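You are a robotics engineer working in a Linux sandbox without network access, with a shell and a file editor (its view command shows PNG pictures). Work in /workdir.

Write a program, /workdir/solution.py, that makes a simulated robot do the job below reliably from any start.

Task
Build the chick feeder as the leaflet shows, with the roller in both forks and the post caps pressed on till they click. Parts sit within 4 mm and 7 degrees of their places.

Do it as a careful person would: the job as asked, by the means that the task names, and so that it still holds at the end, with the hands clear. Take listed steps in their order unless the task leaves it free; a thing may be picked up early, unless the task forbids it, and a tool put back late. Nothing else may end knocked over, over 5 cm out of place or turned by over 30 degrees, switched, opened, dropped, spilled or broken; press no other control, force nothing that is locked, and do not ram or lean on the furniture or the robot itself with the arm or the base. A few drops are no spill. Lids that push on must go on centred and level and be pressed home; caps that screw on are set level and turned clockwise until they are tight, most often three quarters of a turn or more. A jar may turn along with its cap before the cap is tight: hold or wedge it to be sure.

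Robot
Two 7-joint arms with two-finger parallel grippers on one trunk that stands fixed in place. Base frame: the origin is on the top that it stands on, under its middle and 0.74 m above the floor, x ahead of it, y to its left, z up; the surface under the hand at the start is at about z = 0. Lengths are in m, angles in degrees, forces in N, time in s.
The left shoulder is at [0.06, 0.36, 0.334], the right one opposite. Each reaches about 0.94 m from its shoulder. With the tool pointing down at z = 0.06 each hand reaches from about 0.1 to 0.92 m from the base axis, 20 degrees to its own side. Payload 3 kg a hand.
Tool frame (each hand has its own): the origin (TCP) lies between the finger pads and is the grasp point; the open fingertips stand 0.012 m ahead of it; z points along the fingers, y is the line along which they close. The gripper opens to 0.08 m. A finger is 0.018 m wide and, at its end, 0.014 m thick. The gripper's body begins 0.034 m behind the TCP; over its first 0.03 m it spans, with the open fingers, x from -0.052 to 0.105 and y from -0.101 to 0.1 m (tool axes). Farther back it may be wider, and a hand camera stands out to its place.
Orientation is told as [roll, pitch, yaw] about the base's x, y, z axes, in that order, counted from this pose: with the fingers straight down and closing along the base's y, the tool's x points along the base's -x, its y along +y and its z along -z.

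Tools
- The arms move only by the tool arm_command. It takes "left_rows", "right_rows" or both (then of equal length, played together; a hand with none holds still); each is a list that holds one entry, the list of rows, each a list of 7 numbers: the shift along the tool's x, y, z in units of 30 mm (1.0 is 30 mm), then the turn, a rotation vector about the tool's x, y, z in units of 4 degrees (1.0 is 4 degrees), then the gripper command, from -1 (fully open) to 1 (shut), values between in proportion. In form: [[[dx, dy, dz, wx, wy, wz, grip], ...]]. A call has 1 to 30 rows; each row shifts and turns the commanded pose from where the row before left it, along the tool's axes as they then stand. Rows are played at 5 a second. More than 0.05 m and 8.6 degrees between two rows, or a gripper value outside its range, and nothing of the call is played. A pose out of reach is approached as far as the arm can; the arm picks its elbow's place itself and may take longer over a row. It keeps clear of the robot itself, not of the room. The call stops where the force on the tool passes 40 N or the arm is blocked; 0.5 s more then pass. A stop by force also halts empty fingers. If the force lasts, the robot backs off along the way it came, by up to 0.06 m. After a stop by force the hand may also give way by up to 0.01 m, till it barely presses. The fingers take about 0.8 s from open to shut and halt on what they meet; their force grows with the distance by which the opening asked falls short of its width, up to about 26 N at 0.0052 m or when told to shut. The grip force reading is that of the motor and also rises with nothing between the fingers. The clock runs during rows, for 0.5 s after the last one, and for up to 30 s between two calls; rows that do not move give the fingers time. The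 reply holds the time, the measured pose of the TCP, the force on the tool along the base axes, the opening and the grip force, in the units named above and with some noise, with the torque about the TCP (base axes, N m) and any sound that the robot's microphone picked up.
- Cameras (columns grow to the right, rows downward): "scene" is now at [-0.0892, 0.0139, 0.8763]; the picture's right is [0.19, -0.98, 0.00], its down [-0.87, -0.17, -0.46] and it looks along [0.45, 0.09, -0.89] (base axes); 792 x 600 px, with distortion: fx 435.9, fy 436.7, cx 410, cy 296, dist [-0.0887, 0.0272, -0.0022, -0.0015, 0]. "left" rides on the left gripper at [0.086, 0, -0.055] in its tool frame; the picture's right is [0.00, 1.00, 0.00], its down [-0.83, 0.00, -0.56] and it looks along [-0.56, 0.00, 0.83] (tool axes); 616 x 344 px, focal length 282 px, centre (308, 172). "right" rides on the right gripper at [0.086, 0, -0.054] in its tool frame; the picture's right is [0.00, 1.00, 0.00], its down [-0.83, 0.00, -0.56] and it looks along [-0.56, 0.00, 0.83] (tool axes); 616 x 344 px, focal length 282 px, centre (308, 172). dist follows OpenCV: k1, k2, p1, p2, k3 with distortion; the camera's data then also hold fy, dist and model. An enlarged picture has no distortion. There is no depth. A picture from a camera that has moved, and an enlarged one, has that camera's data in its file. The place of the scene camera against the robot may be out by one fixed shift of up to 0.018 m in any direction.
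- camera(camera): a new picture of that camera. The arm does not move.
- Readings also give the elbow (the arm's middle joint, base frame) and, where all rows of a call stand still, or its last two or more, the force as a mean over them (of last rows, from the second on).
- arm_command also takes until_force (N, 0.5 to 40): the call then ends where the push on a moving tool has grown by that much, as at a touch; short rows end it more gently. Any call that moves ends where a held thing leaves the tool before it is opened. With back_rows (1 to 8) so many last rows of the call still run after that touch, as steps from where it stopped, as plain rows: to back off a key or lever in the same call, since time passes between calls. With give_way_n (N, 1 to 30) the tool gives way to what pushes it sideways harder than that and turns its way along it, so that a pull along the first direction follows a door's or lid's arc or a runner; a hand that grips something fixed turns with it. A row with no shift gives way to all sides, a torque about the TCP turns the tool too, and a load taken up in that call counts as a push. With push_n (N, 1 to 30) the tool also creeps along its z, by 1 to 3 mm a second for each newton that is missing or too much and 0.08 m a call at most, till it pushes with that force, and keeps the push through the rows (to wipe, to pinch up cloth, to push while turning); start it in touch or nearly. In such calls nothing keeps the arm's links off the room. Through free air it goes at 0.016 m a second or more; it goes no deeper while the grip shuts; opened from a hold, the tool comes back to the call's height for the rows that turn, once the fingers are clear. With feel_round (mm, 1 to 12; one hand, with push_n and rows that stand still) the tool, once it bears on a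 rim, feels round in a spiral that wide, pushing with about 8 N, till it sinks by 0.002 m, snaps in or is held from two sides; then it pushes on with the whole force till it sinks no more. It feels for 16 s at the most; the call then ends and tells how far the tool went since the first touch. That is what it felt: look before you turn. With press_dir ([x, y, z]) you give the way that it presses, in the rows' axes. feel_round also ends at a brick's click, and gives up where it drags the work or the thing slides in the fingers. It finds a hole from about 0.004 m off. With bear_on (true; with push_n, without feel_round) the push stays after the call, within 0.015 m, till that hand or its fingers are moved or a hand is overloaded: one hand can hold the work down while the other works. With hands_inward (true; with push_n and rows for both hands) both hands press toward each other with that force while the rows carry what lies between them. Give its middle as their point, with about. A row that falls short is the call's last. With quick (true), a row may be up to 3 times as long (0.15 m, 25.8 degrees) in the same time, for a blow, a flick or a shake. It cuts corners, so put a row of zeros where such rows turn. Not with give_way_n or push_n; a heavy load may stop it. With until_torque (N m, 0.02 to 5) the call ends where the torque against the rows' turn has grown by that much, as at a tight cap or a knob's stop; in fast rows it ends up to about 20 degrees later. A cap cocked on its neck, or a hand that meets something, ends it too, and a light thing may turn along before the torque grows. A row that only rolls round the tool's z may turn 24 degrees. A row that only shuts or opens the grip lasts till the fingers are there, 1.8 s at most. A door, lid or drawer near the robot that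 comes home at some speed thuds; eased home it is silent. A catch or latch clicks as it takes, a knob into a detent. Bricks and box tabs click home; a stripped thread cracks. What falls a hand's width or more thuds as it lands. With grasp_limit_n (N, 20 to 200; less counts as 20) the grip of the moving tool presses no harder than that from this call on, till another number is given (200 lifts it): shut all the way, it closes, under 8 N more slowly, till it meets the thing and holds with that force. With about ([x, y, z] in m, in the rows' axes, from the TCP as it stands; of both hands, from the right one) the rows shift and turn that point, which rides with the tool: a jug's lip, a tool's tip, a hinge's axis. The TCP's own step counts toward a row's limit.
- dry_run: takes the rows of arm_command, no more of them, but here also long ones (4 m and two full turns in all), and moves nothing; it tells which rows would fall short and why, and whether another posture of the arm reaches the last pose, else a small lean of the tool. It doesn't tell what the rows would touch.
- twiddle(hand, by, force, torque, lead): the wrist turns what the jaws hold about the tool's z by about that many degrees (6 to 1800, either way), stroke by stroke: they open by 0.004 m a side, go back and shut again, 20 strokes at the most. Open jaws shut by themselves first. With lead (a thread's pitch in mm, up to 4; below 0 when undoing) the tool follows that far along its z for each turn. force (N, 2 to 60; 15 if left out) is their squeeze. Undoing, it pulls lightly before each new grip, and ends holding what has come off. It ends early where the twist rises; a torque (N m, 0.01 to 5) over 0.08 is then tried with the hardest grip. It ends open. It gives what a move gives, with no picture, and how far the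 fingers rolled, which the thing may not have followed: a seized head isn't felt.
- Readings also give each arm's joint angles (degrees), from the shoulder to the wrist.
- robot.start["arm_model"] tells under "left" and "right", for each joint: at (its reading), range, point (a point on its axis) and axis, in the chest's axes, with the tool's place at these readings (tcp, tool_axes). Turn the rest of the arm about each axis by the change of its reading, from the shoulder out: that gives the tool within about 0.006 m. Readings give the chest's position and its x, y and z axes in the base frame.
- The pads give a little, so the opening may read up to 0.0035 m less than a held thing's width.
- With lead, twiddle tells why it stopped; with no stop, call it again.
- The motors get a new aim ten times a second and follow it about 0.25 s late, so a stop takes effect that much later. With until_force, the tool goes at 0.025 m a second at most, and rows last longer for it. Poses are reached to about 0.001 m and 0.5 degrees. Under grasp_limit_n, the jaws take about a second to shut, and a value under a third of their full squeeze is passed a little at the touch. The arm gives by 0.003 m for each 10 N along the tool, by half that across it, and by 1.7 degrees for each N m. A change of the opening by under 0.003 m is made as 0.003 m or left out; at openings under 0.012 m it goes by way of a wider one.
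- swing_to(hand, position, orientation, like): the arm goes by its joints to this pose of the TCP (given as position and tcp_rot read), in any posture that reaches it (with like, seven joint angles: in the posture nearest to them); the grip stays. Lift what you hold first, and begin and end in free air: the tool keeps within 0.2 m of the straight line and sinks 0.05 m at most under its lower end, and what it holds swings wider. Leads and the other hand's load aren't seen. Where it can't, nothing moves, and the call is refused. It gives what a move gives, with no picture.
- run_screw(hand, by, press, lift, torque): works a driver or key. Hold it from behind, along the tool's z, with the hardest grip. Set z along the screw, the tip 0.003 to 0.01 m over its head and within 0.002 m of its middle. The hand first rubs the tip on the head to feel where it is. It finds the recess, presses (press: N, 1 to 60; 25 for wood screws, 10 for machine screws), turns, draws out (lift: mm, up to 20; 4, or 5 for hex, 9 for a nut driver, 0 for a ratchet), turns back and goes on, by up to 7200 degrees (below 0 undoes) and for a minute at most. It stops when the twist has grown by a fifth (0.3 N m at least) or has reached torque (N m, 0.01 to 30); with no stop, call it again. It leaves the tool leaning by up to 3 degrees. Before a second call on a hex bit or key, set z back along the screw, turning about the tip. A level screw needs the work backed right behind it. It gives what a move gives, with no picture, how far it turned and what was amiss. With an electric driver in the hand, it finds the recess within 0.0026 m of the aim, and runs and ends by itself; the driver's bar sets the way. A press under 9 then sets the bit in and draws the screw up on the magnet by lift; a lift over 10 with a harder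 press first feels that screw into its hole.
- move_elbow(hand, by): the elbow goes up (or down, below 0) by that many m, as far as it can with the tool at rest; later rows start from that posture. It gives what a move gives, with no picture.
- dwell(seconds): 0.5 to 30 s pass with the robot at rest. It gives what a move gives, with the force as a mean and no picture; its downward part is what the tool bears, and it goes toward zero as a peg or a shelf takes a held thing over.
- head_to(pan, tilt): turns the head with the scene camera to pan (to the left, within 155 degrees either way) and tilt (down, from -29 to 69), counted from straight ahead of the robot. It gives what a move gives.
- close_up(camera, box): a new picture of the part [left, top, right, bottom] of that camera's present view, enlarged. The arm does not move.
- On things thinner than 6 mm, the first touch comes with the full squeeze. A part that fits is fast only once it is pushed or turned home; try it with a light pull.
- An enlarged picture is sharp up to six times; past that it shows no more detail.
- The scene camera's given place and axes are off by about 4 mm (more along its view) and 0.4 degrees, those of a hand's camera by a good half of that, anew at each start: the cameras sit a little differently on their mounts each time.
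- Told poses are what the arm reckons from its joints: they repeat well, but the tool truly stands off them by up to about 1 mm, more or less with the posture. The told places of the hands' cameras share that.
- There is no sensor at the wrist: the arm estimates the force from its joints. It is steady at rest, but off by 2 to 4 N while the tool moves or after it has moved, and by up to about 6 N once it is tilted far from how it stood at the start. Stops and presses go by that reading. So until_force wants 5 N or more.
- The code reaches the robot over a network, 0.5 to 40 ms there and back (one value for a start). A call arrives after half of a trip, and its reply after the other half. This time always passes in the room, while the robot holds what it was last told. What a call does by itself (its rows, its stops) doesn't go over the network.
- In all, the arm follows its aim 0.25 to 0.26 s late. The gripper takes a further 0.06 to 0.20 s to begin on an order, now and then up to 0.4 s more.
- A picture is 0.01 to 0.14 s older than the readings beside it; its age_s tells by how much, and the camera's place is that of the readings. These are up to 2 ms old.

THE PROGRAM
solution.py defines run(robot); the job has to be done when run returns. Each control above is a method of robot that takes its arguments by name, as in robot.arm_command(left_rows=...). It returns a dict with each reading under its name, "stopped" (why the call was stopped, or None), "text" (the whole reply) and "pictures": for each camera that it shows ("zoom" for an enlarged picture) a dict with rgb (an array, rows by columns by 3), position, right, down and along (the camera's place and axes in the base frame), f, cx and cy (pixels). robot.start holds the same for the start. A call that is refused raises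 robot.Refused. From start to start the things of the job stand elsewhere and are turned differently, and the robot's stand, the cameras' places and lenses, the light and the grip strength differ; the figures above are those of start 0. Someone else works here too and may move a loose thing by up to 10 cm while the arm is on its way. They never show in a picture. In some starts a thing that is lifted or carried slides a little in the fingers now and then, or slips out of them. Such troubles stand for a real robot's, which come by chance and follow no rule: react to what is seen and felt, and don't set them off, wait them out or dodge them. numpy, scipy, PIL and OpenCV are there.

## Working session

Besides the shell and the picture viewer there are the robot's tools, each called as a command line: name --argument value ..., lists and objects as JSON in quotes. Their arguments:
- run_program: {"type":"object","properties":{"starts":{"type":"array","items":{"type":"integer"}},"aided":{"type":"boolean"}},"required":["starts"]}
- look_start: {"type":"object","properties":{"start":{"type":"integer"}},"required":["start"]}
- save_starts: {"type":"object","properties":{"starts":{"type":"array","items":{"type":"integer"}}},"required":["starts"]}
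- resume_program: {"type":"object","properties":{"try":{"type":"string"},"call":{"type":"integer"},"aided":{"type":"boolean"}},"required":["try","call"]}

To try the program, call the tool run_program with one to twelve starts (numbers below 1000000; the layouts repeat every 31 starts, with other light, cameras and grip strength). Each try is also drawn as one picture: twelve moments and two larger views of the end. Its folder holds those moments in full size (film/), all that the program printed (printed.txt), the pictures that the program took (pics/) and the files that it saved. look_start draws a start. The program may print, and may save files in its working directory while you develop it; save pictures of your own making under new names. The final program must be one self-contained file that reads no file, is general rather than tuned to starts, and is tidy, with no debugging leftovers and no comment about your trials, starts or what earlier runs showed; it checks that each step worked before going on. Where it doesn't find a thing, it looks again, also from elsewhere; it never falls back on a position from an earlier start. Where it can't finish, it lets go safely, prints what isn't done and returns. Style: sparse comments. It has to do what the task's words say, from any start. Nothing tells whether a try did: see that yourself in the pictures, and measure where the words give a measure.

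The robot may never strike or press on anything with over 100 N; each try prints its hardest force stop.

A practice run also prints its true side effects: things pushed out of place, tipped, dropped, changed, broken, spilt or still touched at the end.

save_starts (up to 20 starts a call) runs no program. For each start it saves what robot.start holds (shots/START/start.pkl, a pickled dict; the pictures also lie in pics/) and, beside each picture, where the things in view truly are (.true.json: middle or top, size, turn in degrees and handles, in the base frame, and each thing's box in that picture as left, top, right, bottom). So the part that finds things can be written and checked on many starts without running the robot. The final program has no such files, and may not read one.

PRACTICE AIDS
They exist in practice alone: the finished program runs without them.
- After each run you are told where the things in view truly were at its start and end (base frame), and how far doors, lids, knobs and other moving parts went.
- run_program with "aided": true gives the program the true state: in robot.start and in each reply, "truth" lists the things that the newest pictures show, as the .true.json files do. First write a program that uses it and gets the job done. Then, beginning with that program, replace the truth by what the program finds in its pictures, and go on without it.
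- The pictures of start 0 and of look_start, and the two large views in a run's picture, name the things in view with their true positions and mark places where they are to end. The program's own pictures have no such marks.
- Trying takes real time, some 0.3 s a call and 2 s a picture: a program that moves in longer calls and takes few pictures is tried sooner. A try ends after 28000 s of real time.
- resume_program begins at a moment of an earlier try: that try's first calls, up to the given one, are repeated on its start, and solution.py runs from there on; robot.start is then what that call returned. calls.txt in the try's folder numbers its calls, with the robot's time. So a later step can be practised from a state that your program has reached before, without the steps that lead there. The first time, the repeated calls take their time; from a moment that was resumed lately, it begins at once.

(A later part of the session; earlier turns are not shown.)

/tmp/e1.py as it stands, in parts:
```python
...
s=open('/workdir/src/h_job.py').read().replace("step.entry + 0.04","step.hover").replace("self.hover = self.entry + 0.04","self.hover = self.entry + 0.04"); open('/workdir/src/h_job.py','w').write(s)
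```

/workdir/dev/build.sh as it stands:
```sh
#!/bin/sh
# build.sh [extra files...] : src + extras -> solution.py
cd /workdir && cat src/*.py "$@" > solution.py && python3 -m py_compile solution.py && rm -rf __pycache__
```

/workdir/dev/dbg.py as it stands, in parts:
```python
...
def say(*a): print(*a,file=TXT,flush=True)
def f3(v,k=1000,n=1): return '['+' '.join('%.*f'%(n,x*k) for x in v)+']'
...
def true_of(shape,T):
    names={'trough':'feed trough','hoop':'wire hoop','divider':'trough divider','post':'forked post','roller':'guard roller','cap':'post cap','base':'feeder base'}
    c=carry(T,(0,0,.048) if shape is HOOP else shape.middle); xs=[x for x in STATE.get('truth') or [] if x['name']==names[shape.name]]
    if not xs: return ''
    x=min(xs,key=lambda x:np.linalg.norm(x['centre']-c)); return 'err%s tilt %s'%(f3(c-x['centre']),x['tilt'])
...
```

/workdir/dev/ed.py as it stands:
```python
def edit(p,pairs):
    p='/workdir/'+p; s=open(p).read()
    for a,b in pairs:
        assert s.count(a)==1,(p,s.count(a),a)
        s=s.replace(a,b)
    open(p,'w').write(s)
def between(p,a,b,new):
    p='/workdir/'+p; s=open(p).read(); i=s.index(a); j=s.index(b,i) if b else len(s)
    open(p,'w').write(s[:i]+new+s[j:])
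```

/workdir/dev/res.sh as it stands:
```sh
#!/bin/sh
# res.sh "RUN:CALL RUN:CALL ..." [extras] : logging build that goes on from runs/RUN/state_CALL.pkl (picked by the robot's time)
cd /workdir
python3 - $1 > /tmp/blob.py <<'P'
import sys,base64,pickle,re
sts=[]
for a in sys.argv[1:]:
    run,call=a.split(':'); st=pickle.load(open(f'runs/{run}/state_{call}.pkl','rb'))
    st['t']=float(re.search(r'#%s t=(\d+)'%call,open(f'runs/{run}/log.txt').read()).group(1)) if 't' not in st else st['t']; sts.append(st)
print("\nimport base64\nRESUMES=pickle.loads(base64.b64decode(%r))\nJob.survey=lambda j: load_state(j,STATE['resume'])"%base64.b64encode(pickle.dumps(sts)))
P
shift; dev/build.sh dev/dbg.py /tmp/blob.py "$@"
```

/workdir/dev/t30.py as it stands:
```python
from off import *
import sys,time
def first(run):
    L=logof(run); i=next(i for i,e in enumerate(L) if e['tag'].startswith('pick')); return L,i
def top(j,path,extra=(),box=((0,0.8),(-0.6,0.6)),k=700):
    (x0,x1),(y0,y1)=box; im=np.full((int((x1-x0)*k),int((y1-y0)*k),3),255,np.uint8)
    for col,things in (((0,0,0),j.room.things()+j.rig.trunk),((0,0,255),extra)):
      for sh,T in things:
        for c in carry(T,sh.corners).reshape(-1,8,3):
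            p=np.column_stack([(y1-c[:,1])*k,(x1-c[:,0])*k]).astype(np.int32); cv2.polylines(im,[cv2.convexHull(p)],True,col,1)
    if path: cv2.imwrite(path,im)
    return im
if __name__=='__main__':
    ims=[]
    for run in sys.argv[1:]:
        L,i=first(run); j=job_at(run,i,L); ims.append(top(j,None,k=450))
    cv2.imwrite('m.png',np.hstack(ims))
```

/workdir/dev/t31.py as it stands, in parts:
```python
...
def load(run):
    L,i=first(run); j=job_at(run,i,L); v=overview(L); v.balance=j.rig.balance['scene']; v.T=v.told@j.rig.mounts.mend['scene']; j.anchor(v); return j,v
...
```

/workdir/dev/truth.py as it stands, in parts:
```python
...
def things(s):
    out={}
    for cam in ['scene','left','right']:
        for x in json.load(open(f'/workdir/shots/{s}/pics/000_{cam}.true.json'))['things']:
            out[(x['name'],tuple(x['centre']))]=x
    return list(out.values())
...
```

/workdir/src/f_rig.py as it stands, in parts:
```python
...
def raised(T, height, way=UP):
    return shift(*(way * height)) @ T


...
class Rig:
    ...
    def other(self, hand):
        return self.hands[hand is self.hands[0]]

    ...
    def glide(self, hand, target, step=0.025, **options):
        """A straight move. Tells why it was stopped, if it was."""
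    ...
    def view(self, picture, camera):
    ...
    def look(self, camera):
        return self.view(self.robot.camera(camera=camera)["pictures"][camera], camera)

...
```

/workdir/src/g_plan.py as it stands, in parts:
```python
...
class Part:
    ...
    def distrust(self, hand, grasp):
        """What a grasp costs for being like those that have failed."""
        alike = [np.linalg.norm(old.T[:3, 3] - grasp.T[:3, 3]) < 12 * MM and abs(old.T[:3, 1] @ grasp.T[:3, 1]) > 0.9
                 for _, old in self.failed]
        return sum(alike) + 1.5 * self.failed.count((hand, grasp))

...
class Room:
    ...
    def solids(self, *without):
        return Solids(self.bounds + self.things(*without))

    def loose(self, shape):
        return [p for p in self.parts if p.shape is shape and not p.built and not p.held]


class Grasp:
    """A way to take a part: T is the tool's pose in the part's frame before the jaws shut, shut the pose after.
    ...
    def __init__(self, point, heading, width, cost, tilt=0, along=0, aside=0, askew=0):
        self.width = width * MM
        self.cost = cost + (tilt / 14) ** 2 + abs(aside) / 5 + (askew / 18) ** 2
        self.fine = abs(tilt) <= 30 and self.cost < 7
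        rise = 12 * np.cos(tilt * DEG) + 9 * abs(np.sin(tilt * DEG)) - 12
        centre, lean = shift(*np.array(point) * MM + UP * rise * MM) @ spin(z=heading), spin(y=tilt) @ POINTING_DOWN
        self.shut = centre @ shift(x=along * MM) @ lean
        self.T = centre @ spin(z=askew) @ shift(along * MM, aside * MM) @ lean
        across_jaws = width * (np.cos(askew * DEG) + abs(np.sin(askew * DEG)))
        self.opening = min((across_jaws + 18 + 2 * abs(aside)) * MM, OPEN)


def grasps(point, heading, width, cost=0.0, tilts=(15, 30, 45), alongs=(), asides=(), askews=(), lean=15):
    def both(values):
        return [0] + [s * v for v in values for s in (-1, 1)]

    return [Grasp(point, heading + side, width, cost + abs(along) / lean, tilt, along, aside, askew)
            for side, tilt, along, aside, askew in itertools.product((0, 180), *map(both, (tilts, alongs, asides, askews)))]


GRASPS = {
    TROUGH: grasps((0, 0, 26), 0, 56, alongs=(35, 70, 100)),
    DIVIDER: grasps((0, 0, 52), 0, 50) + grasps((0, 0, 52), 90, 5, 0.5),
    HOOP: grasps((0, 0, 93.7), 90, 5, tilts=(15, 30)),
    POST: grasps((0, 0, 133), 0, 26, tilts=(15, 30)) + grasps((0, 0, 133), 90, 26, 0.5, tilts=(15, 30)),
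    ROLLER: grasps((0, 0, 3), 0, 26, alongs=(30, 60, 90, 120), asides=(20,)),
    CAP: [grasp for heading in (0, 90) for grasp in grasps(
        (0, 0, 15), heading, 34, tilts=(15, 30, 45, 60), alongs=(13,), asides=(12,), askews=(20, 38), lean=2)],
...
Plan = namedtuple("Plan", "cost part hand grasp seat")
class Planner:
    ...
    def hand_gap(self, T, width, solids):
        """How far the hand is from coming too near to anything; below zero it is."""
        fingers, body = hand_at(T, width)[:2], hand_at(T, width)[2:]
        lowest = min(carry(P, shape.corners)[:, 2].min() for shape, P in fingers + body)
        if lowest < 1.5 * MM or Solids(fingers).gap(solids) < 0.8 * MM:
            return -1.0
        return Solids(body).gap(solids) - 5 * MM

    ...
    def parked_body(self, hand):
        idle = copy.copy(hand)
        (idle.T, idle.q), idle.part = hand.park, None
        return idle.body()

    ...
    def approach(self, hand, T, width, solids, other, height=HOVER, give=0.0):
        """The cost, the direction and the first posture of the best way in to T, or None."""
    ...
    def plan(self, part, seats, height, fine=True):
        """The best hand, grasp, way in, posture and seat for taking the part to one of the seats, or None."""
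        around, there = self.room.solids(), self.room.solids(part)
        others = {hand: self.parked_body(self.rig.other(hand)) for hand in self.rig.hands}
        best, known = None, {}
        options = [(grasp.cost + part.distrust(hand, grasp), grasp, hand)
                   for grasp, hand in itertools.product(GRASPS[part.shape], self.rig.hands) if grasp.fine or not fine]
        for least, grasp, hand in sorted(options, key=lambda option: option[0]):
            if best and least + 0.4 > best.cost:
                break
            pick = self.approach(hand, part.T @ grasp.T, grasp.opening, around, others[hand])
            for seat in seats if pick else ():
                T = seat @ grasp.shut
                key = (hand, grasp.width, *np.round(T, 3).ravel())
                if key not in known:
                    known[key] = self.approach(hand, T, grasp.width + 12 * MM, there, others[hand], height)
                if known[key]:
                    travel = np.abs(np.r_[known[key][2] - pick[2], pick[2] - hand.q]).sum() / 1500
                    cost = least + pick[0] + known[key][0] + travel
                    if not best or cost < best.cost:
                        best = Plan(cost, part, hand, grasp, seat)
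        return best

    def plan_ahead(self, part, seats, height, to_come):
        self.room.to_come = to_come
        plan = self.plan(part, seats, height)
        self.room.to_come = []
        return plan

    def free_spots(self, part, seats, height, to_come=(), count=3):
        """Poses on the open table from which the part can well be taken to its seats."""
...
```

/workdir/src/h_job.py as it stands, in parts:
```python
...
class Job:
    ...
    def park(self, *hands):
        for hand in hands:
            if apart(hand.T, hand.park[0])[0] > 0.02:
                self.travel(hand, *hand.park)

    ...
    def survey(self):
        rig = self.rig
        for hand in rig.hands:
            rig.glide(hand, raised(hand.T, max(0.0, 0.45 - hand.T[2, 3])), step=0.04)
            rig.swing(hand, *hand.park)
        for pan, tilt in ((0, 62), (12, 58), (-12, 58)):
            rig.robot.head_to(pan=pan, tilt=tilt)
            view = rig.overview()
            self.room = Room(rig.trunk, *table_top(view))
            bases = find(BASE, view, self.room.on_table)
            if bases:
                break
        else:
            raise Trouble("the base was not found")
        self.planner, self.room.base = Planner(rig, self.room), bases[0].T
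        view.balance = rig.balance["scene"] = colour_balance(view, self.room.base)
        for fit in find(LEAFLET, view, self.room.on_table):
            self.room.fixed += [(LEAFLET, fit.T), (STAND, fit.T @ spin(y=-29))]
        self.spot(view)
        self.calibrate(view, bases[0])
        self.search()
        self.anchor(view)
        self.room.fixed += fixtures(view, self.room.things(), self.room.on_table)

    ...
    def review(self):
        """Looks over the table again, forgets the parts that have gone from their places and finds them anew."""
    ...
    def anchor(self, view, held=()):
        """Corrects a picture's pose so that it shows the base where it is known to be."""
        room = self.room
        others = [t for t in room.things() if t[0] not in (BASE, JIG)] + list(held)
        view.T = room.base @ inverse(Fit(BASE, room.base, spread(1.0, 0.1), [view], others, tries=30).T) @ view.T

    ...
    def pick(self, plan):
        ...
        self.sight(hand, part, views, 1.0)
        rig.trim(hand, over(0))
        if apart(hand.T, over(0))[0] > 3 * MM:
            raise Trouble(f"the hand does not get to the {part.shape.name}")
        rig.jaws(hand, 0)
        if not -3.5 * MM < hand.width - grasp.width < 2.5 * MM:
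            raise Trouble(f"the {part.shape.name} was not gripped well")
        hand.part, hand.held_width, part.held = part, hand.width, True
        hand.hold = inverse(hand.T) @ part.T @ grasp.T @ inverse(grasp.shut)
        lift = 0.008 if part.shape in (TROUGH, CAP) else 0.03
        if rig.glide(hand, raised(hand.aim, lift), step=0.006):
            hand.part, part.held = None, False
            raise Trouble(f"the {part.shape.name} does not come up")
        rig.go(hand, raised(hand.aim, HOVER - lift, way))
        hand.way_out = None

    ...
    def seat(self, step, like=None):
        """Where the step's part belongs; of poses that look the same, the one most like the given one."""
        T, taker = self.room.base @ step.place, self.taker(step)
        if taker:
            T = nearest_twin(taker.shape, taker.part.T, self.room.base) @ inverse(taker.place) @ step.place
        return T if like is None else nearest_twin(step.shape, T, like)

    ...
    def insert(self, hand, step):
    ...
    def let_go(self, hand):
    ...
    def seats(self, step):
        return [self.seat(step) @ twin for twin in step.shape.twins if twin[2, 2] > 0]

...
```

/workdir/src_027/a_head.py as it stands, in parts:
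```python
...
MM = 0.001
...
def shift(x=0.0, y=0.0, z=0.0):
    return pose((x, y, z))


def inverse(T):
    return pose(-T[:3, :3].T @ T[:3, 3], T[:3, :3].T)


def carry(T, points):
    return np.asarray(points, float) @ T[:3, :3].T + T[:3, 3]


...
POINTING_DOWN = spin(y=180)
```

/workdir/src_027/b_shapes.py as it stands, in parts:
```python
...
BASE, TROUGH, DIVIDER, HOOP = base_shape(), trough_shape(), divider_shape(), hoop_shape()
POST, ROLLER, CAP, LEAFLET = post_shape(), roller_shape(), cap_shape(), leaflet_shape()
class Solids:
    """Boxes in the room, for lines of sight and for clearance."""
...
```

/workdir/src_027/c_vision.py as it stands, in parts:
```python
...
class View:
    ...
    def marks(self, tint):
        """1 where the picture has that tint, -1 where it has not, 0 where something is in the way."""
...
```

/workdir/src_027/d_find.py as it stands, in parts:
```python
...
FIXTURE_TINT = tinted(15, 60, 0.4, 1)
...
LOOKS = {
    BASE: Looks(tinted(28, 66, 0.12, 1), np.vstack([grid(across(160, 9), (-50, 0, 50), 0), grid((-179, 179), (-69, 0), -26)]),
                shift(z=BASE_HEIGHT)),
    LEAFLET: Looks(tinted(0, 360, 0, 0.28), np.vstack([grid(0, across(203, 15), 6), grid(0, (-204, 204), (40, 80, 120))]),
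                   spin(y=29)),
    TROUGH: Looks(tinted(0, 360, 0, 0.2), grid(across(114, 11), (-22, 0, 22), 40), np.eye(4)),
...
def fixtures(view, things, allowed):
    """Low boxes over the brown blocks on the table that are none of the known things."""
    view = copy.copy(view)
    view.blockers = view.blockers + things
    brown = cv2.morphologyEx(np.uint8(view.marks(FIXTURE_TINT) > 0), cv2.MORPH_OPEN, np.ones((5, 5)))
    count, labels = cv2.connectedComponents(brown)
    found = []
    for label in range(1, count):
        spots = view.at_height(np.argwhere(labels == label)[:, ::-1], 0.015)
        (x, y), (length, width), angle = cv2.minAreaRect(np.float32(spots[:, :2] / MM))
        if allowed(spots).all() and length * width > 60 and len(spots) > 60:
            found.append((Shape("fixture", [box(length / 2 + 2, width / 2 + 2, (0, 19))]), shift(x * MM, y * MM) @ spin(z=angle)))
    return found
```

View /workdir/dev/m.png

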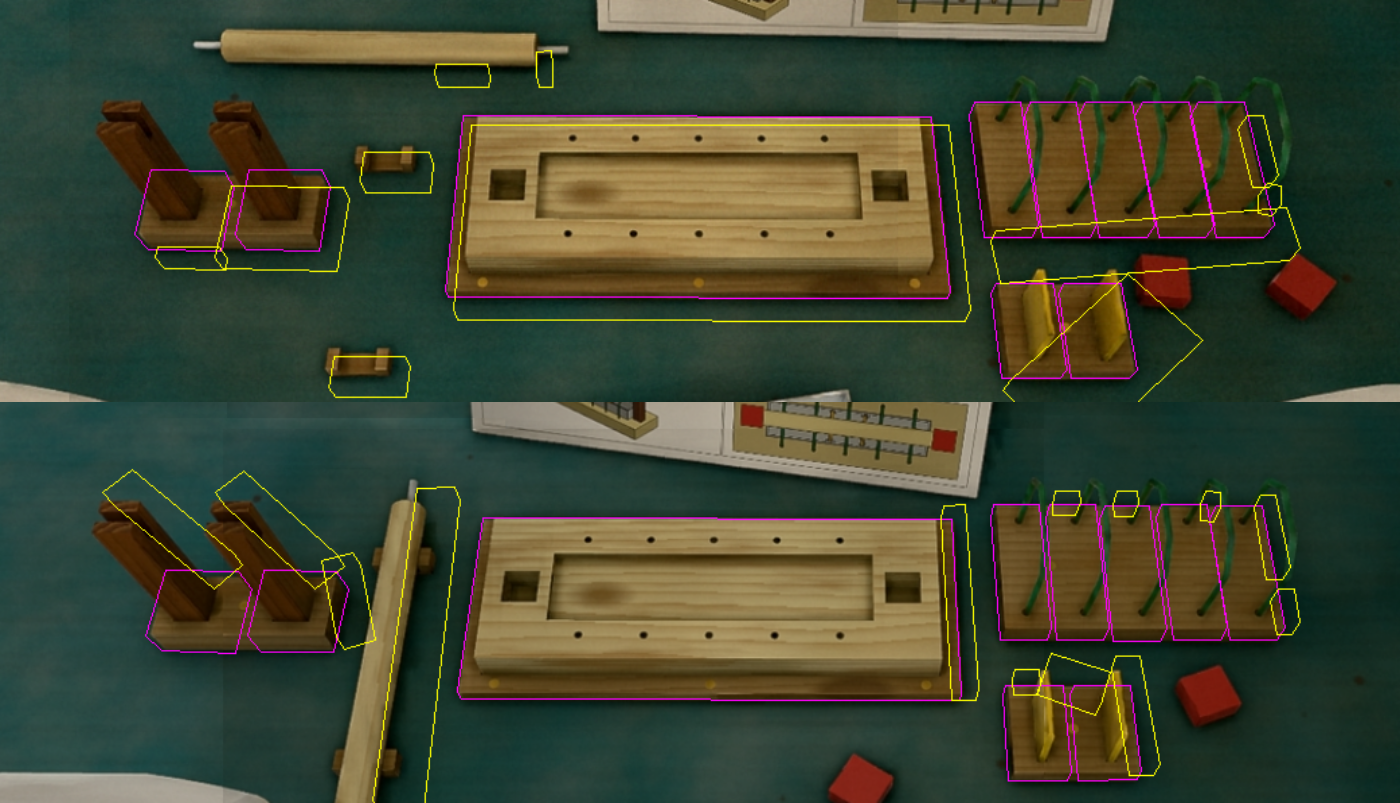

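```bash
cd /workdir && cat > /tmp/e4.py <<'E'
import sys; sys.path.insert(0,'/workdir/dev')
from ed import *
edit('src/h_job.py',[
("""        self.anchor(view)
        self.room.fixed += fixtures""","""        view.T = view.told @ rig.mounts.mend["scene"]
        self.anchor(view)
        self.room.fixed += fixtures"""),
])
edit('src/d_find.py',[
("""    brown = cv2.morphologyEx(np.uint8(view.marks(FIXTURE_TINT) > 0), cv2.MORPH_OPEN, np.ones((5, 5)))
    count, labels = cv2.connectedComponents(brown)
""","""    marks = view.marks(FIXTURE_TINT)
    brown = np.uint8(marks > 0) & cv2.erode(np.uint8(marks != 0), np.ones((5, 5)))
    count, labels = cv2.connectedComponents(cv2.morphologyEx(brown, cv2.MORPH_OPEN, np.ones((5, 5))))
"""),
])
E
python3 /tmp/e4.py; dev/build.sh; cd dev; head -20 truth.py; cat > t32.py <<'E'
from t31 import *
import t30
ims=[]
for run in sys.argv[1:]:
    j,v=load(run); r=j.room; r.fixed=[t for t in r.fixed if t[0].name!='fixture']
    fx=fixtures(v,r.things(),r.on_table)
    print(run,[(np.round(carry(inverse(r.base),T[:3,3])[:2]*1000).astype(int).tolist(),np.round(s.half[:2]*2000).astype(int).tolist()) for s,T in fx])
E
python3 t32.py $(ls ../runs | grep -E "^02[79]")
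```

```text
from load import *
import json
def things(s):
    out={}
    for cam in ['scene','left','right']:
        for x in json.load(open(f'/workdir/shots/{s}/pics/000_{cam}.true.json'))['things']:
            out[(x['name'],tuple(x['centre']))]=x
    return list(out.values())
def placed(th):
    out=[]
    for x in th:
        c=x['centre'];n=x['name'];y=x['yaw']
        if n=='feeder base': out.append((BASE,pose((c[0],c[1],0.038))@spin(z=y)))
        if n=='feed trough': out.append((TROUGH,pose((c[0],c[1],c[2]-0.02))@spin(z=y)))
        if n=='wire hoop': out.append((HOOP,pose(c)@spin(z=90)@spin(y=-3)@shift(z=-0.047)))
        if n=='trough divider': out.append((DIVIDER,pose((c[0],c[1],c[2]-0.029))@spin(z=y)))
        if n=='forked post': out.append((POST,pose((c[0],c[1],c[2]-0.073))@spin(z=y)))
        if n=='guard roller': out.append((ROLLER,pose(c)@spin(z=y)))
        if n=='post cap': out.append((CAP,pose((c[0],c[1],c[2]-0.009))@spin(z=y)))
    if not any(s is BASE for s,_ in out):
027_start10 [([221, -34], [23, 11]), ([221, 134], [11, 21])]
027_start13 [([245, -35], [49, 27]), ([353, 11], [67, 15]), ([245, 133], [48, 24])]
027_start14 [([241, -35], [26, 54]), ([352, 36], [14, 17]), ([223, 131], [24, 15])]
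027_start3 [([244, -35], [51, 26]), ([358, 19], [51, 15]), ([-246, 29], [9, 17]), ([226, 132], [25, 12])]
027_start4 [([224, -36], [27, 11]), ([353, 36], [13, 13]), ([225, 133], [25, 13])]
027_start5 [([224, -35], [25, 11]), ([225, 132], [24, 11])]
027_start6 [([225, -37], [21, 10]), ([353, 10], [66, 13]), ([226, 132], [23, 9]), ([265, 132], [17, 9])]
027_start7 [([222, -34], [12, 22]), ([221, 134], [12, 21])]
027_start8 [([-647, -293], [12, 26]), ([-648, -236], [11, 19]), ([242, -35], [52, 26]), ([243, 133], [52, 24])]
027_start9 [([223, -35], [12, 26]), ([224, 132], [24, 12])]
029_start11 [([224, -34], [24, 10]), ([223, 133], [11, 22])]
029_start12 [([-645, -284], [13, 27]), ([-646, -163], [10, 16]), ([224, -36], [29, 16]), ([354, 35], [16, 16]), ([225, 132], [25, 16])]
029_start13 [([245, -36], [49, 26]), ([353, 11], [67, 15]), ([245, 133], [48, 24])]
029_start15 [([303, -426], [12, 19]), ([223, -426], [17, 44]), ([346, -425], [11, 22]), ([245, -35], [27, 50]), ([358, 11], [67, 17]), ([-257, 30], [9, 18]), ([-381, 30], [9, 79]), ([244, 133], [24, 50])]
029_start16 [([244, -35], [50, 26]), ([355, 18], [52, 13]), ([-344, 29], [39, 10]), ([-406, 29], [38, 8]), ([244, 133], [50, 22])]
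029_start17 [([243, -35], [51, 26]), ([353, 35], [18, 13]), ([244, 134], [50, 23])]
029_start18 [([241, -36], [54, 26]), ([351, 37], [16, 13]), ([223, 129], [22, 13])]
029_start19 [([243, -36], [26, 51]), ([244, 133], [24, 51])]
029_start20 [([-645, -276], [10, 20]), ([222, -35], [23, 12]), ([223, 133], [23, 12])]
029_start21 [([223, -36], [27, 13]), ([223, 133], [25, 13])]
```

```bash
cd /workdir && cat > /tmp/e5.py <<'E'
import sys; sys.path.insert(0,'/workdir/dev')
from ed import *
edit('src/g_plan.py',[
("        self.width = width * MM\n","        self.width, self.pushes = width * MM, bool(aside or askew)\n"),
("""        options = [(grasp.cost + part.distrust(hand, grasp), grasp, hand)
                   for grasp, hand in itertools.product(GRASPS[part.shape], self.rig.hands) if grasp.fine or not fine]
""","""        cradled = Solids([(part.shape, part.T)]).gap(Solids(self.room.fixed)) < 5 * MM
        options = [(grasp.cost + part.distrust(hand, grasp), grasp, hand)
                   for grasp, hand in itertools.product(GRASPS[part.shape], self.rig.hands)
                   if (grasp.fine or not fine) and not (cradled and grasp.pushes)]
"""),
])
edit('src/h_job.py',[
("""        hand.hold = inverse(hand.T) @ part.T @ grasp.T @ inverse(grasp.shut)
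""","""        miss = inverse(hand.T) @ part.T @ grasp.T
        hand.hold = shift(y=-miss[1, 3]) @ miss @ inverse(grasp.shut)  # the jaws centre the part
"""),
])
E
python3 /tmp/e5.py; dev/build.sh; cd dev; cat > t33.py <<'E'
from t31 import *
import time
def fT(T): return np.round(T[:3,3]*1000).tolist(),np.round(Rotation.from_matrix(T[:3,:3]).as_euler('xyz',degrees=True)).tolist()
def txt(p): return p and ('%.1f'%p.cost,p.hand.name,fT(p.grasp.T@POINTING_DOWN))
for run in sys.argv[1:]:
    j,v=load(run); r=j.room; r.fixed=[t for t in r.fixed if t[0].name!='fixture']; r.fixed+=fixtures(v,r.things(),r.on_table)
    for h in j.rig.hands: (h.T,h.q)=h.park
    for shape in (ROLLER,CAP):
        index=[s.shape for s in j.steps].index(shape); step,to_come=j.steps[index],[(s.shape,j.seat(s)) for s in j.steps[:index]]
        for part in r.loose(shape):
            t=time.time(); plan=j.planner.plan_ahead(part,j.seats(step),step.hover,to_come); print(run,shape.name,fT(part.T),txt(plan),'%.1fs'%(time.time()-t))
            if not plan or plan.cost>6:
                spots=j.planner.free_spots(part,j.seats(step),step.hover,to_come); print('  spots',[fT(s) for s in spots[::2]],'%.1fs'%(time.time()-t))
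                print('  fetch',txt(j.planner.plan(part,spots,0.04,fine=False)),'%.1fs'%(time.time()-t))
                A=r.solids()
                for g in GRASPS[shape]:
                    gap=j.planner.hand_gap(part.T@g.T,g.opening,A)
                    if gap>-0.004 and shape is ROLLER: print('   ',fT(g.T@POINTING_DOWN),'%.1f'%(gap*1000),[bool(j.planner.approach(h,part.T@g.T,g.opening,A,j.planner.parked_body(j.rig.other(h)))) for h in j.rig.hands])
E
python3 t33.py 029_start17 029_start19 029_start20
```

```text
029_start17 roller ([507.0, 26.0, 15.0], [0.0, 0.0, 82.0]) None 0.3s
  spots [([590.0, 280.0, 15.0], [0.0, 0.0, -158.0]), ([670.0, 280.0, 15.0], [0.0, 0.0, -158.0]), ([550.0, 360.0, 15.0], [0.0, 0.0, 82.0])] 0.9s
  fetch None 1.7s
    ([120.0, 0.0, 6.0], [0.0, 45.0, 0.0]) -1.0 [False, False]
029_start17 cap ([309.0, -411.0, 0.0], [0.0, 0.0, 154.0]) ('2.3', 'left', ([0.0, 0.0, 17.0], [0.0, -15.0, 90.0])) 1.7s
029_start17 cap ([121.0, -197.0, 0.0], [0.0, 0.0, -3.0]) ('2.1', 'left', ([0.0, 0.0, 17.0], [0.0, -15.0, -90.0])) 0.7s
029_start19 roller ([528.0, 249.0, 15.0], [0.0, 0.0, -91.0]) ('0.3', 'left', ([0.0, 0.0, 3.0], [0.0, -0.0, 0.0])) 0.1s
029_start19 cap ([317.0, -457.0, 0.0], [0.0, 0.0, 46.0]) ('3.4', 'right', ([0.0, 0.0, 17.0], [0.0, -15.0, 90.0])) 2.4s
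029_start19 cap ([321.0, -355.0, 0.0], [0.0, 0.0, 175.0]) ('0.6', 'left', ([0.0, 0.0, 15.0], [0.0, -0.0, 180.0])) 0.3s
029_start20 roller ([342.0, 337.0, 15.0], [0.0, 0.0, 0.0]) ('2.8', 'right', ([0.0, 0.0, 5.0], [0.0, 15.0, 180.0])) 1.2s
029_start20 cap ([310.0, -279.0, 0.0], [0.0, 0.0, 20.0]) ('0.5', 'left', ([0.0, 0.0, 15.0], [0.0, -0.0, -90.0])) 0.5s
029_start20 cap ([237.0, -21.0, 0.0], [0.0, 0.0, 147.0]) ('1.0', 'left', ([0.0, 0.0, 15.0], [0.0, -0.0, 180.0])) 0.5s
```

```bash
cd /workdir && grep -A12 "PICK roller" runs/029_start20/log.txt | grep -E "PICK|held|measure" | cut -c1-200 | tail -8; ls runs/029_start19/state* | head -30 | tr '\n' ' '; cat > dev/x9.py <<'E'

def _work(self):
    self.survey(); rig=self.rig
    self.park(*rig.hands)
    for shape,gs in ((ROLLER,[Grasp((0,0,3),h,26,0,along=a) for a in(60,90,120) for h in (0,)]+[Grasp((0,0,2),0,6,0,along=143)]),(TROUGH,[Grasp((0,0,26),0,56,0,along=a) for a in(70,100)])):
      for g in gs:
        part=self.room.loose(shape)[0]; was=part.T
        hand=next((h for h in rig.hands if self.planner.approach(h,part.T@g.T,g.opening,self.room.solids(),self.planner.parked_body(rig.other(h)))),None)
        if not hand: say('no hand'); continue
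        self.pick(Plan(0,part,hand,g,None))
        for k in range(2):
            rig.look(hand.name); rig.look('scene'); say('TRY',shape.name,f3(g.T[:3,3]),true_of(shape,hand.T@hand.hold)); rig.robot.dwell(seconds=4)
        rig.glide(hand,raised(hand.aim,-0.09),step=0.004,until_force=6); self.let_go(hand); part.rest=LOOKS[shape].rests[0]; self.review()
Job.work=_work
E
dev/res.sh "029_start19:$(ls runs/029_start19/state* | sed 's/.*_//;s/.pkl//' | sort -n | head -1)" dev/x9.py
```

```text
#30 t=56 PICK roller left cost 13.4 tool [-60.0 -20.0 3.0][0.0 -0.0 180.0] part [342.1 336.7 15.0][0.0 0.0 0.0]
#55 t=84 PICK roller left cost 14.5 tool [-60.0 -20.0 3.0][0.0 -0.0 0.0] part [340.8 334.9 16.7][0.0 -0.1 -0.1]
#83 t=119 PICK roller left cost 16.9 tool [-60.0 -20.0 3.0][0.0 -0.0 180.0] part [340.4 335.2 17.0][-0.0 -0.3 0.2]
#429 t=533 PICK roller right cost 11.3 tool [-90.0 -20.0 3.0][0.0 -0.0 180.0] part [340.3 335.3 16.5][0.0 -0.0 0.4]
#449 t=562 PICK roller right cost 12.0 tool [-60.0 -20.0 3.0][0.0 -0.0 0.0] part [339.3 334.6 17.4][0.0 -0.1 0.2]
  held [25.2] hold vs nominal [0.02 -4.49 5.86][0.30 -0.14 0.62]
#470 t=605 PICK roller right cost 0.7 tool [0.0 0.0 3.0][0.0 -0.0 0.0] part [149.9 159.8 10.7][0.1 0.1 180.0]
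runs/029_start19/state_126.pkl runs/029_start19/state_155.pkl runs/029_start19/state_189.pkl runs/029_start19/state_219.pkl runs/029_start19/state_252.pkl runs/029_start19/state_284.pkl runs/029_start19/state_31.pkl runs/029_start19/state_314.pkl runs/029_start19/state_346.pkl runs/029_start19/state_379.pkl runs/029_start19/state_414.pkl runs/029_start19/state_422.pkl runs/029_start19/state_429.pkl runs/029_start19/state_436.pkl runs/029_start19/state_443.pkl runs/029_start19/state_450.pkl runs/029_start19/state_457.pkl runs/029_start19/state_464.pkl runs/029_start19/state_61.pkl runs/029_start19/state_91.pkl 
```

resume_program --try "029_start19" --call 31 --aided true

```text
start 19: the program ran to its end; ended at 107 s after 34 calls; force stops 0; side effects: none; picture: runs/030_start19/film.png
truly, at the start (base frame, m): feed trough middle [0.176, 0.002, 0.02], turned 100.0 degrees; wire hoop middle [0.415, -0.25, 0.052], turned -90.0 degrees; wire hoop middle [0.415, -0.294, 0.052], turned -90.0 degrees; wire hoop middle [0.415, -0.338, 0.052], turned -90.0 degrees; wire hoop middle [0.415, -0.382, 0.052], turned -90.0 degrees; wire hoop middle [0.415, -0.426, 0.052], turned -90.0 degrees; trough divider middle [0.28, -0.25, 0.033], turned -90.0 degrees; forked post middle [0.375, 0.38, 0.076], turned -90.0 degrees; trough divider middle [0.28, -0.3, 0.033], turned -90.0 degrees; forked post middle [0.375, 0.305, 0.076], turned -90.0 degrees; guard roller middle [0.528, 0.249, 0.013], turned 89.0 degrees; post cap middle [0.32, -0.354, 0.009], turned -5.0 degrees; post cap middle [0.316, -0.455, 0.009], turned -135.0 degrees; leaflet middle [0.643, -0.14, 0.133], turned -91.0 degrees; feeder base middle [0.385, -0.01, 0.019], turned -90.0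 degrees
truly, at the end (base frame, m): feed trough middle [0.175, 0.003, 0.02], turned 100.0 degrees; wire hoop middle [0.415, -0.25, 0.052], turned -90.0 degrees; wire hoop middle [0.415, -0.294, 0.052], turned -90.0 degrees; wire hoop middle [0.415, -0.338, 0.052], turned -90.0 degrees; wire hoop middle [0.415, -0.382, 0.052], turned -90.0 degrees; wire hoop middle [0.415, -0.426, 0.052], turned -90.0 degrees; trough divider middle [0.28, -0.25, 0.033], turned -90.0 degrees; forked post middle [0.375, 0.38, 0.076], turned -90.0 degrees; trough divider middle [0.28, -0.3, 0.033], turned -90.0 degrees; forked post middle [0.375, 0.305, 0.076], turned -90.0 degrees; guard roller middle [0.528, 0.249, 0.013], turned 89.0 degrees; post cap middle [0.32, -0.354, 0.009], turned -5.0 degrees; post cap middle [0.316, -0.455, 0.009], turned -135.0 degrees
Not done: trough, divider, divider, hoop, hoop, hoop, hoop, hoop, post, post, roller, cap, cap.
```

```bash
cd /workdir && f=$(ls -d runs/*/ | tail -1)log.txt; echo $f; grep -E "TRY|!!|Error|END|no hand|held" $f | cut -c1-200
```

```text
runs/030_start19/log.txt
no hand
no hand
no hand
no hand
no hand
  held [55.8] hold vs nominal [1.16 -0.34 -0.65][0.11 0.41 -0.17]
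TRY trough [100.0 0.0 26.0] err[0.3 -0.2 -1.3] tilt 0
TRY trough [100.0 0.0 26.0] err[0.3 -0.2 -1.3] tilt 0
END t=106 calls 65 real 35 cpu 7
```

```bash
cd /workdir && sed -i "s/    self.park(\*rig.hands)/    self.park(*rig.hands); self.room.fixed=[t for t in self.room.fixed if t[0].name!='fixture']/; s/,(TROUGH,\[Grasp((0,0,26),0,56,0,along=a) for a in(70,100)\]))/,)/" dev/x9.py && dev/res.sh "029_start19:31" dev/x9.py
```

```text
(no output)
```

resume_program --try "029_start19" --call 31 --aided true

```text
start 19: the program ran to its end; ended at 175 s after 96 calls; force stops 0; side effects: none; picture: runs/031_start19/film.png
truly, at the start (base frame, m): feed trough middle [0.176, 0.002, 0.02], turned 100.0 degrees; wire hoop middle [0.415, -0.25, 0.052], turned -90.0 degrees; wire hoop middle [0.415, -0.294, 0.052], turned -90.0 degrees; wire hoop middle [0.415, -0.338, 0.052], turned -90.0 degrees; wire hoop middle [0.415, -0.382, 0.052], turned -90.0 degrees; wire hoop middle [0.415, -0.426, 0.052], turned -90.0 degrees; trough divider middle [0.28, -0.25, 0.033], turned -90.0 degrees; forked post middle [0.375, 0.38, 0.076], turned -90.0 degrees; trough divider middle [0.28, -0.3, 0.033], turned -90.0 degrees; forked post middle [0.375, 0.305, 0.076], turned -90.0 degrees; guard roller middle [0.528, 0.249, 0.013], turned 89.0 degrees; post cap middle [0.32, -0.354, 0.009], turned -5.0 degrees; post cap middle [0.316, -0.455, 0.009], turned -135.0 degrees; leaflet middle [0.643, -0.14, 0.133], turned -91.0 degrees; feeder base middle [0.385, -0.01, 0.019], turned -90.0 degrees
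truly, at the end (base frame, m): feed trough middle [0.176, 0.002, 0.02], turned 100.0 degrees; wire hoop middle [0.415, -0.25, 0.052], turned -90.0 degrees; wire hoop middle [0.415, -0.294, 0.052], turned -90.0 degrees; wire hoop middle [0.415, -0.338, 0.052], turned -90.0 degrees; wire hoop middle [0.415, -0.382, 0.052], turned -90.0 degrees; wire hoop middle [0.415, -0.426, 0.052], turned -90.0 degrees; trough divider middle [0.28, -0.25, 0.033], turned -90.0 degrees; forked post middle [0.375, 0.38, 0.076], turned -90.0 degrees; trough divider middle [0.28, -0.3, 0.033], turned -90.0 degrees; forked post middle [0.375, 0.305, 0.076], turned -90.0 degrees; guard roller middle [0.529, 0.248, 0.013], turned 89.0 degrees; post cap middle [0.32, -0.354, 0.009], turned -5.0 degrees; post cap middle [0.316, -0.455, 0.009], turned -135.0 degrees
Not done: trough, divider, divider, hoop, hoop, hoop, hoop, hoop, post, post, roller, cap, cap.
```

```bash
cd /workdir && f=$(ls -d runs/*/ | tail -1)log.txt; echo $f; grep -E "TRY|!!|Error|END|no hand|held" $f | cut -c1-200
```

```text
runs/031_start19/log.txt
  held [24.8] hold vs nominal [-0.12 -0.02 0.30][0.05 -0.10 -0.02]
TRY roller [60.0 0.0 3.0] err[0.4 0.5 1.3] tilt 0
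TRY roller [60.0 0.0 3.0] err[0.4 0.5 1.3] tilt 0
  held [24.8] hold vs nominal [-0.13 -0.04 0.11][-0.10 0.07 -0.03]
TRY roller [90.0 0.0 3.0] err[0.3 0.3 0.2] tilt 0
TRY roller [90.0 0.0 3.0] err[0.3 1.3 0.2] tilt 1
  held [24.8] hold vs nominal [0.18 -0.30 -0.54][0.20 0.17 -0.14]
TRY roller [120.0 0.0 3.0] err[0.2 0.8 0.7] tilt 0
TRY roller [120.0 0.0 3.0] err[0.2 0.8 0.7] tilt 0
no hand
END t=174 calls 127 real 98 cpu 19
```

```bash
cd /workdir && cat > /tmp/e6.py <<'E'
import sys; sys.path.insert(0,'/workdir/dev')
from ed import *
edit('src/g_plan.py',[
("    ROLLER: grasps((0, 0, 3), 0, 26, alongs=(30, 60, 90, 120), asides=(20,)),\n",
"""    ROLLER: grasps((0, 0, 3), 0, 26, alongs=(30, 60, 90, 120), asides=(20,)) + [
        grasp for end in (-142, 142) for grasp in grasps((end, 0, 2), 0, 6, 12.0)],
"""),
])
E
python3 /tmp/e6.py; dev/build.sh; cd dev; python3 t33.py 029_start17 | head -12; cd ..; dev/build.sh dev/dbg.py
```

```text
029_start17 roller ([507.0, 26.0, 15.0], [0.0, 0.0, 82.0]) None 0.2s
  spots [([590.0, 280.0, 15.0], [0.0, 0.0, -158.0]), ([670.0, 280.0, 15.0], [0.0, 0.0, -158.0]), ([550.0, 360.0, 15.0], [0.0, 0.0, 82.0])] 0.9s
  fetch None 1.8s
    ([120.0, 0.0, 6.0], [0.0, 45.0, 0.0]) -1.0 [False, False]
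    ([142.0, 0.0, 4.0], [0.0, 15.0, 0.0]) -3.9 [False, False]
    ([142.0, 0.0, 4.0], [0.0, -15.0, 180.0]) -3.9 [False, False]
029_start17 cap ([309.0, -411.0, 0.0], [0.0, 0.0, 154.0]) ('2.3', 'left', ([0.0, 0.0, 17.0], [0.0, -15.0, 90.0])) 1.9s
029_start17 cap ([121.0, -197.0, 0.0], [0.0, 0.0, -3.0]) ('2.1', 'left', ([0.0, 0.0, 17.0], [0.0, -15.0, -90.0])) 0.7s
```

```bash
cd /workdir && sed -i 's/for end in (-142, 142)/for end in (-147, 147)/' src/g_plan.py && dev/build.sh; cd dev; python3 t33.py 029_start17 | head -12; cd ..; dev/build.sh dev/dbg.py
```

```text
029_start17 roller ([507.0, 26.0, 15.0], [0.0, 0.0, 82.0]) None 0.2s
  spots [([590.0, 280.0, 15.0], [0.0, 0.0, -158.0]), ([670.0, 280.0, 15.0], [0.0, 0.0, -158.0]), ([550.0, 360.0, 15.0], [0.0, 0.0, 82.0])] 0.9s
  fetch ('14.8', 'left', ([147.0, 0.0, 4.0], [0.0, -15.0, 180.0])) 2.0s
    ([120.0, 0.0, 6.0], [0.0, 45.0, 0.0]) -1.0 [False, False]
    ([147.0, 0.0, 4.0], [0.0, 15.0, 0.0]) 1.1 [True, True]
    ([147.0, 0.0, 5.0], [0.0, 30.0, 0.0]) 13.5 [True, False]
    ([147.0, 0.0, 5.0], [0.0, 45.0, 0.0]) 3.6 [True, False]
    ([147.0, 0.0, 4.0], [0.0, -15.0, 180.0]) 1.1 [True, True]
    ([147.0, 0.0, 5.0], [0.0, -30.0, 180.0]) 13.5 [True, False]
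029_start17 cap ([309.0, -411.0, 0.0], [0.0, 0.0, 154.0]) ('2.3', 'left', ([0.0, 0.0, 17.0], [0.0, -15.0, 90.0])) 1.7s
029_start17 cap ([121.0, -197.0, 0.0], [0.0, 0.0, -3.0]) ('2.1', 'left', ([0.0, 0.0, 17.0], [0.0, -15.0, -90.0])) 0.6s
```

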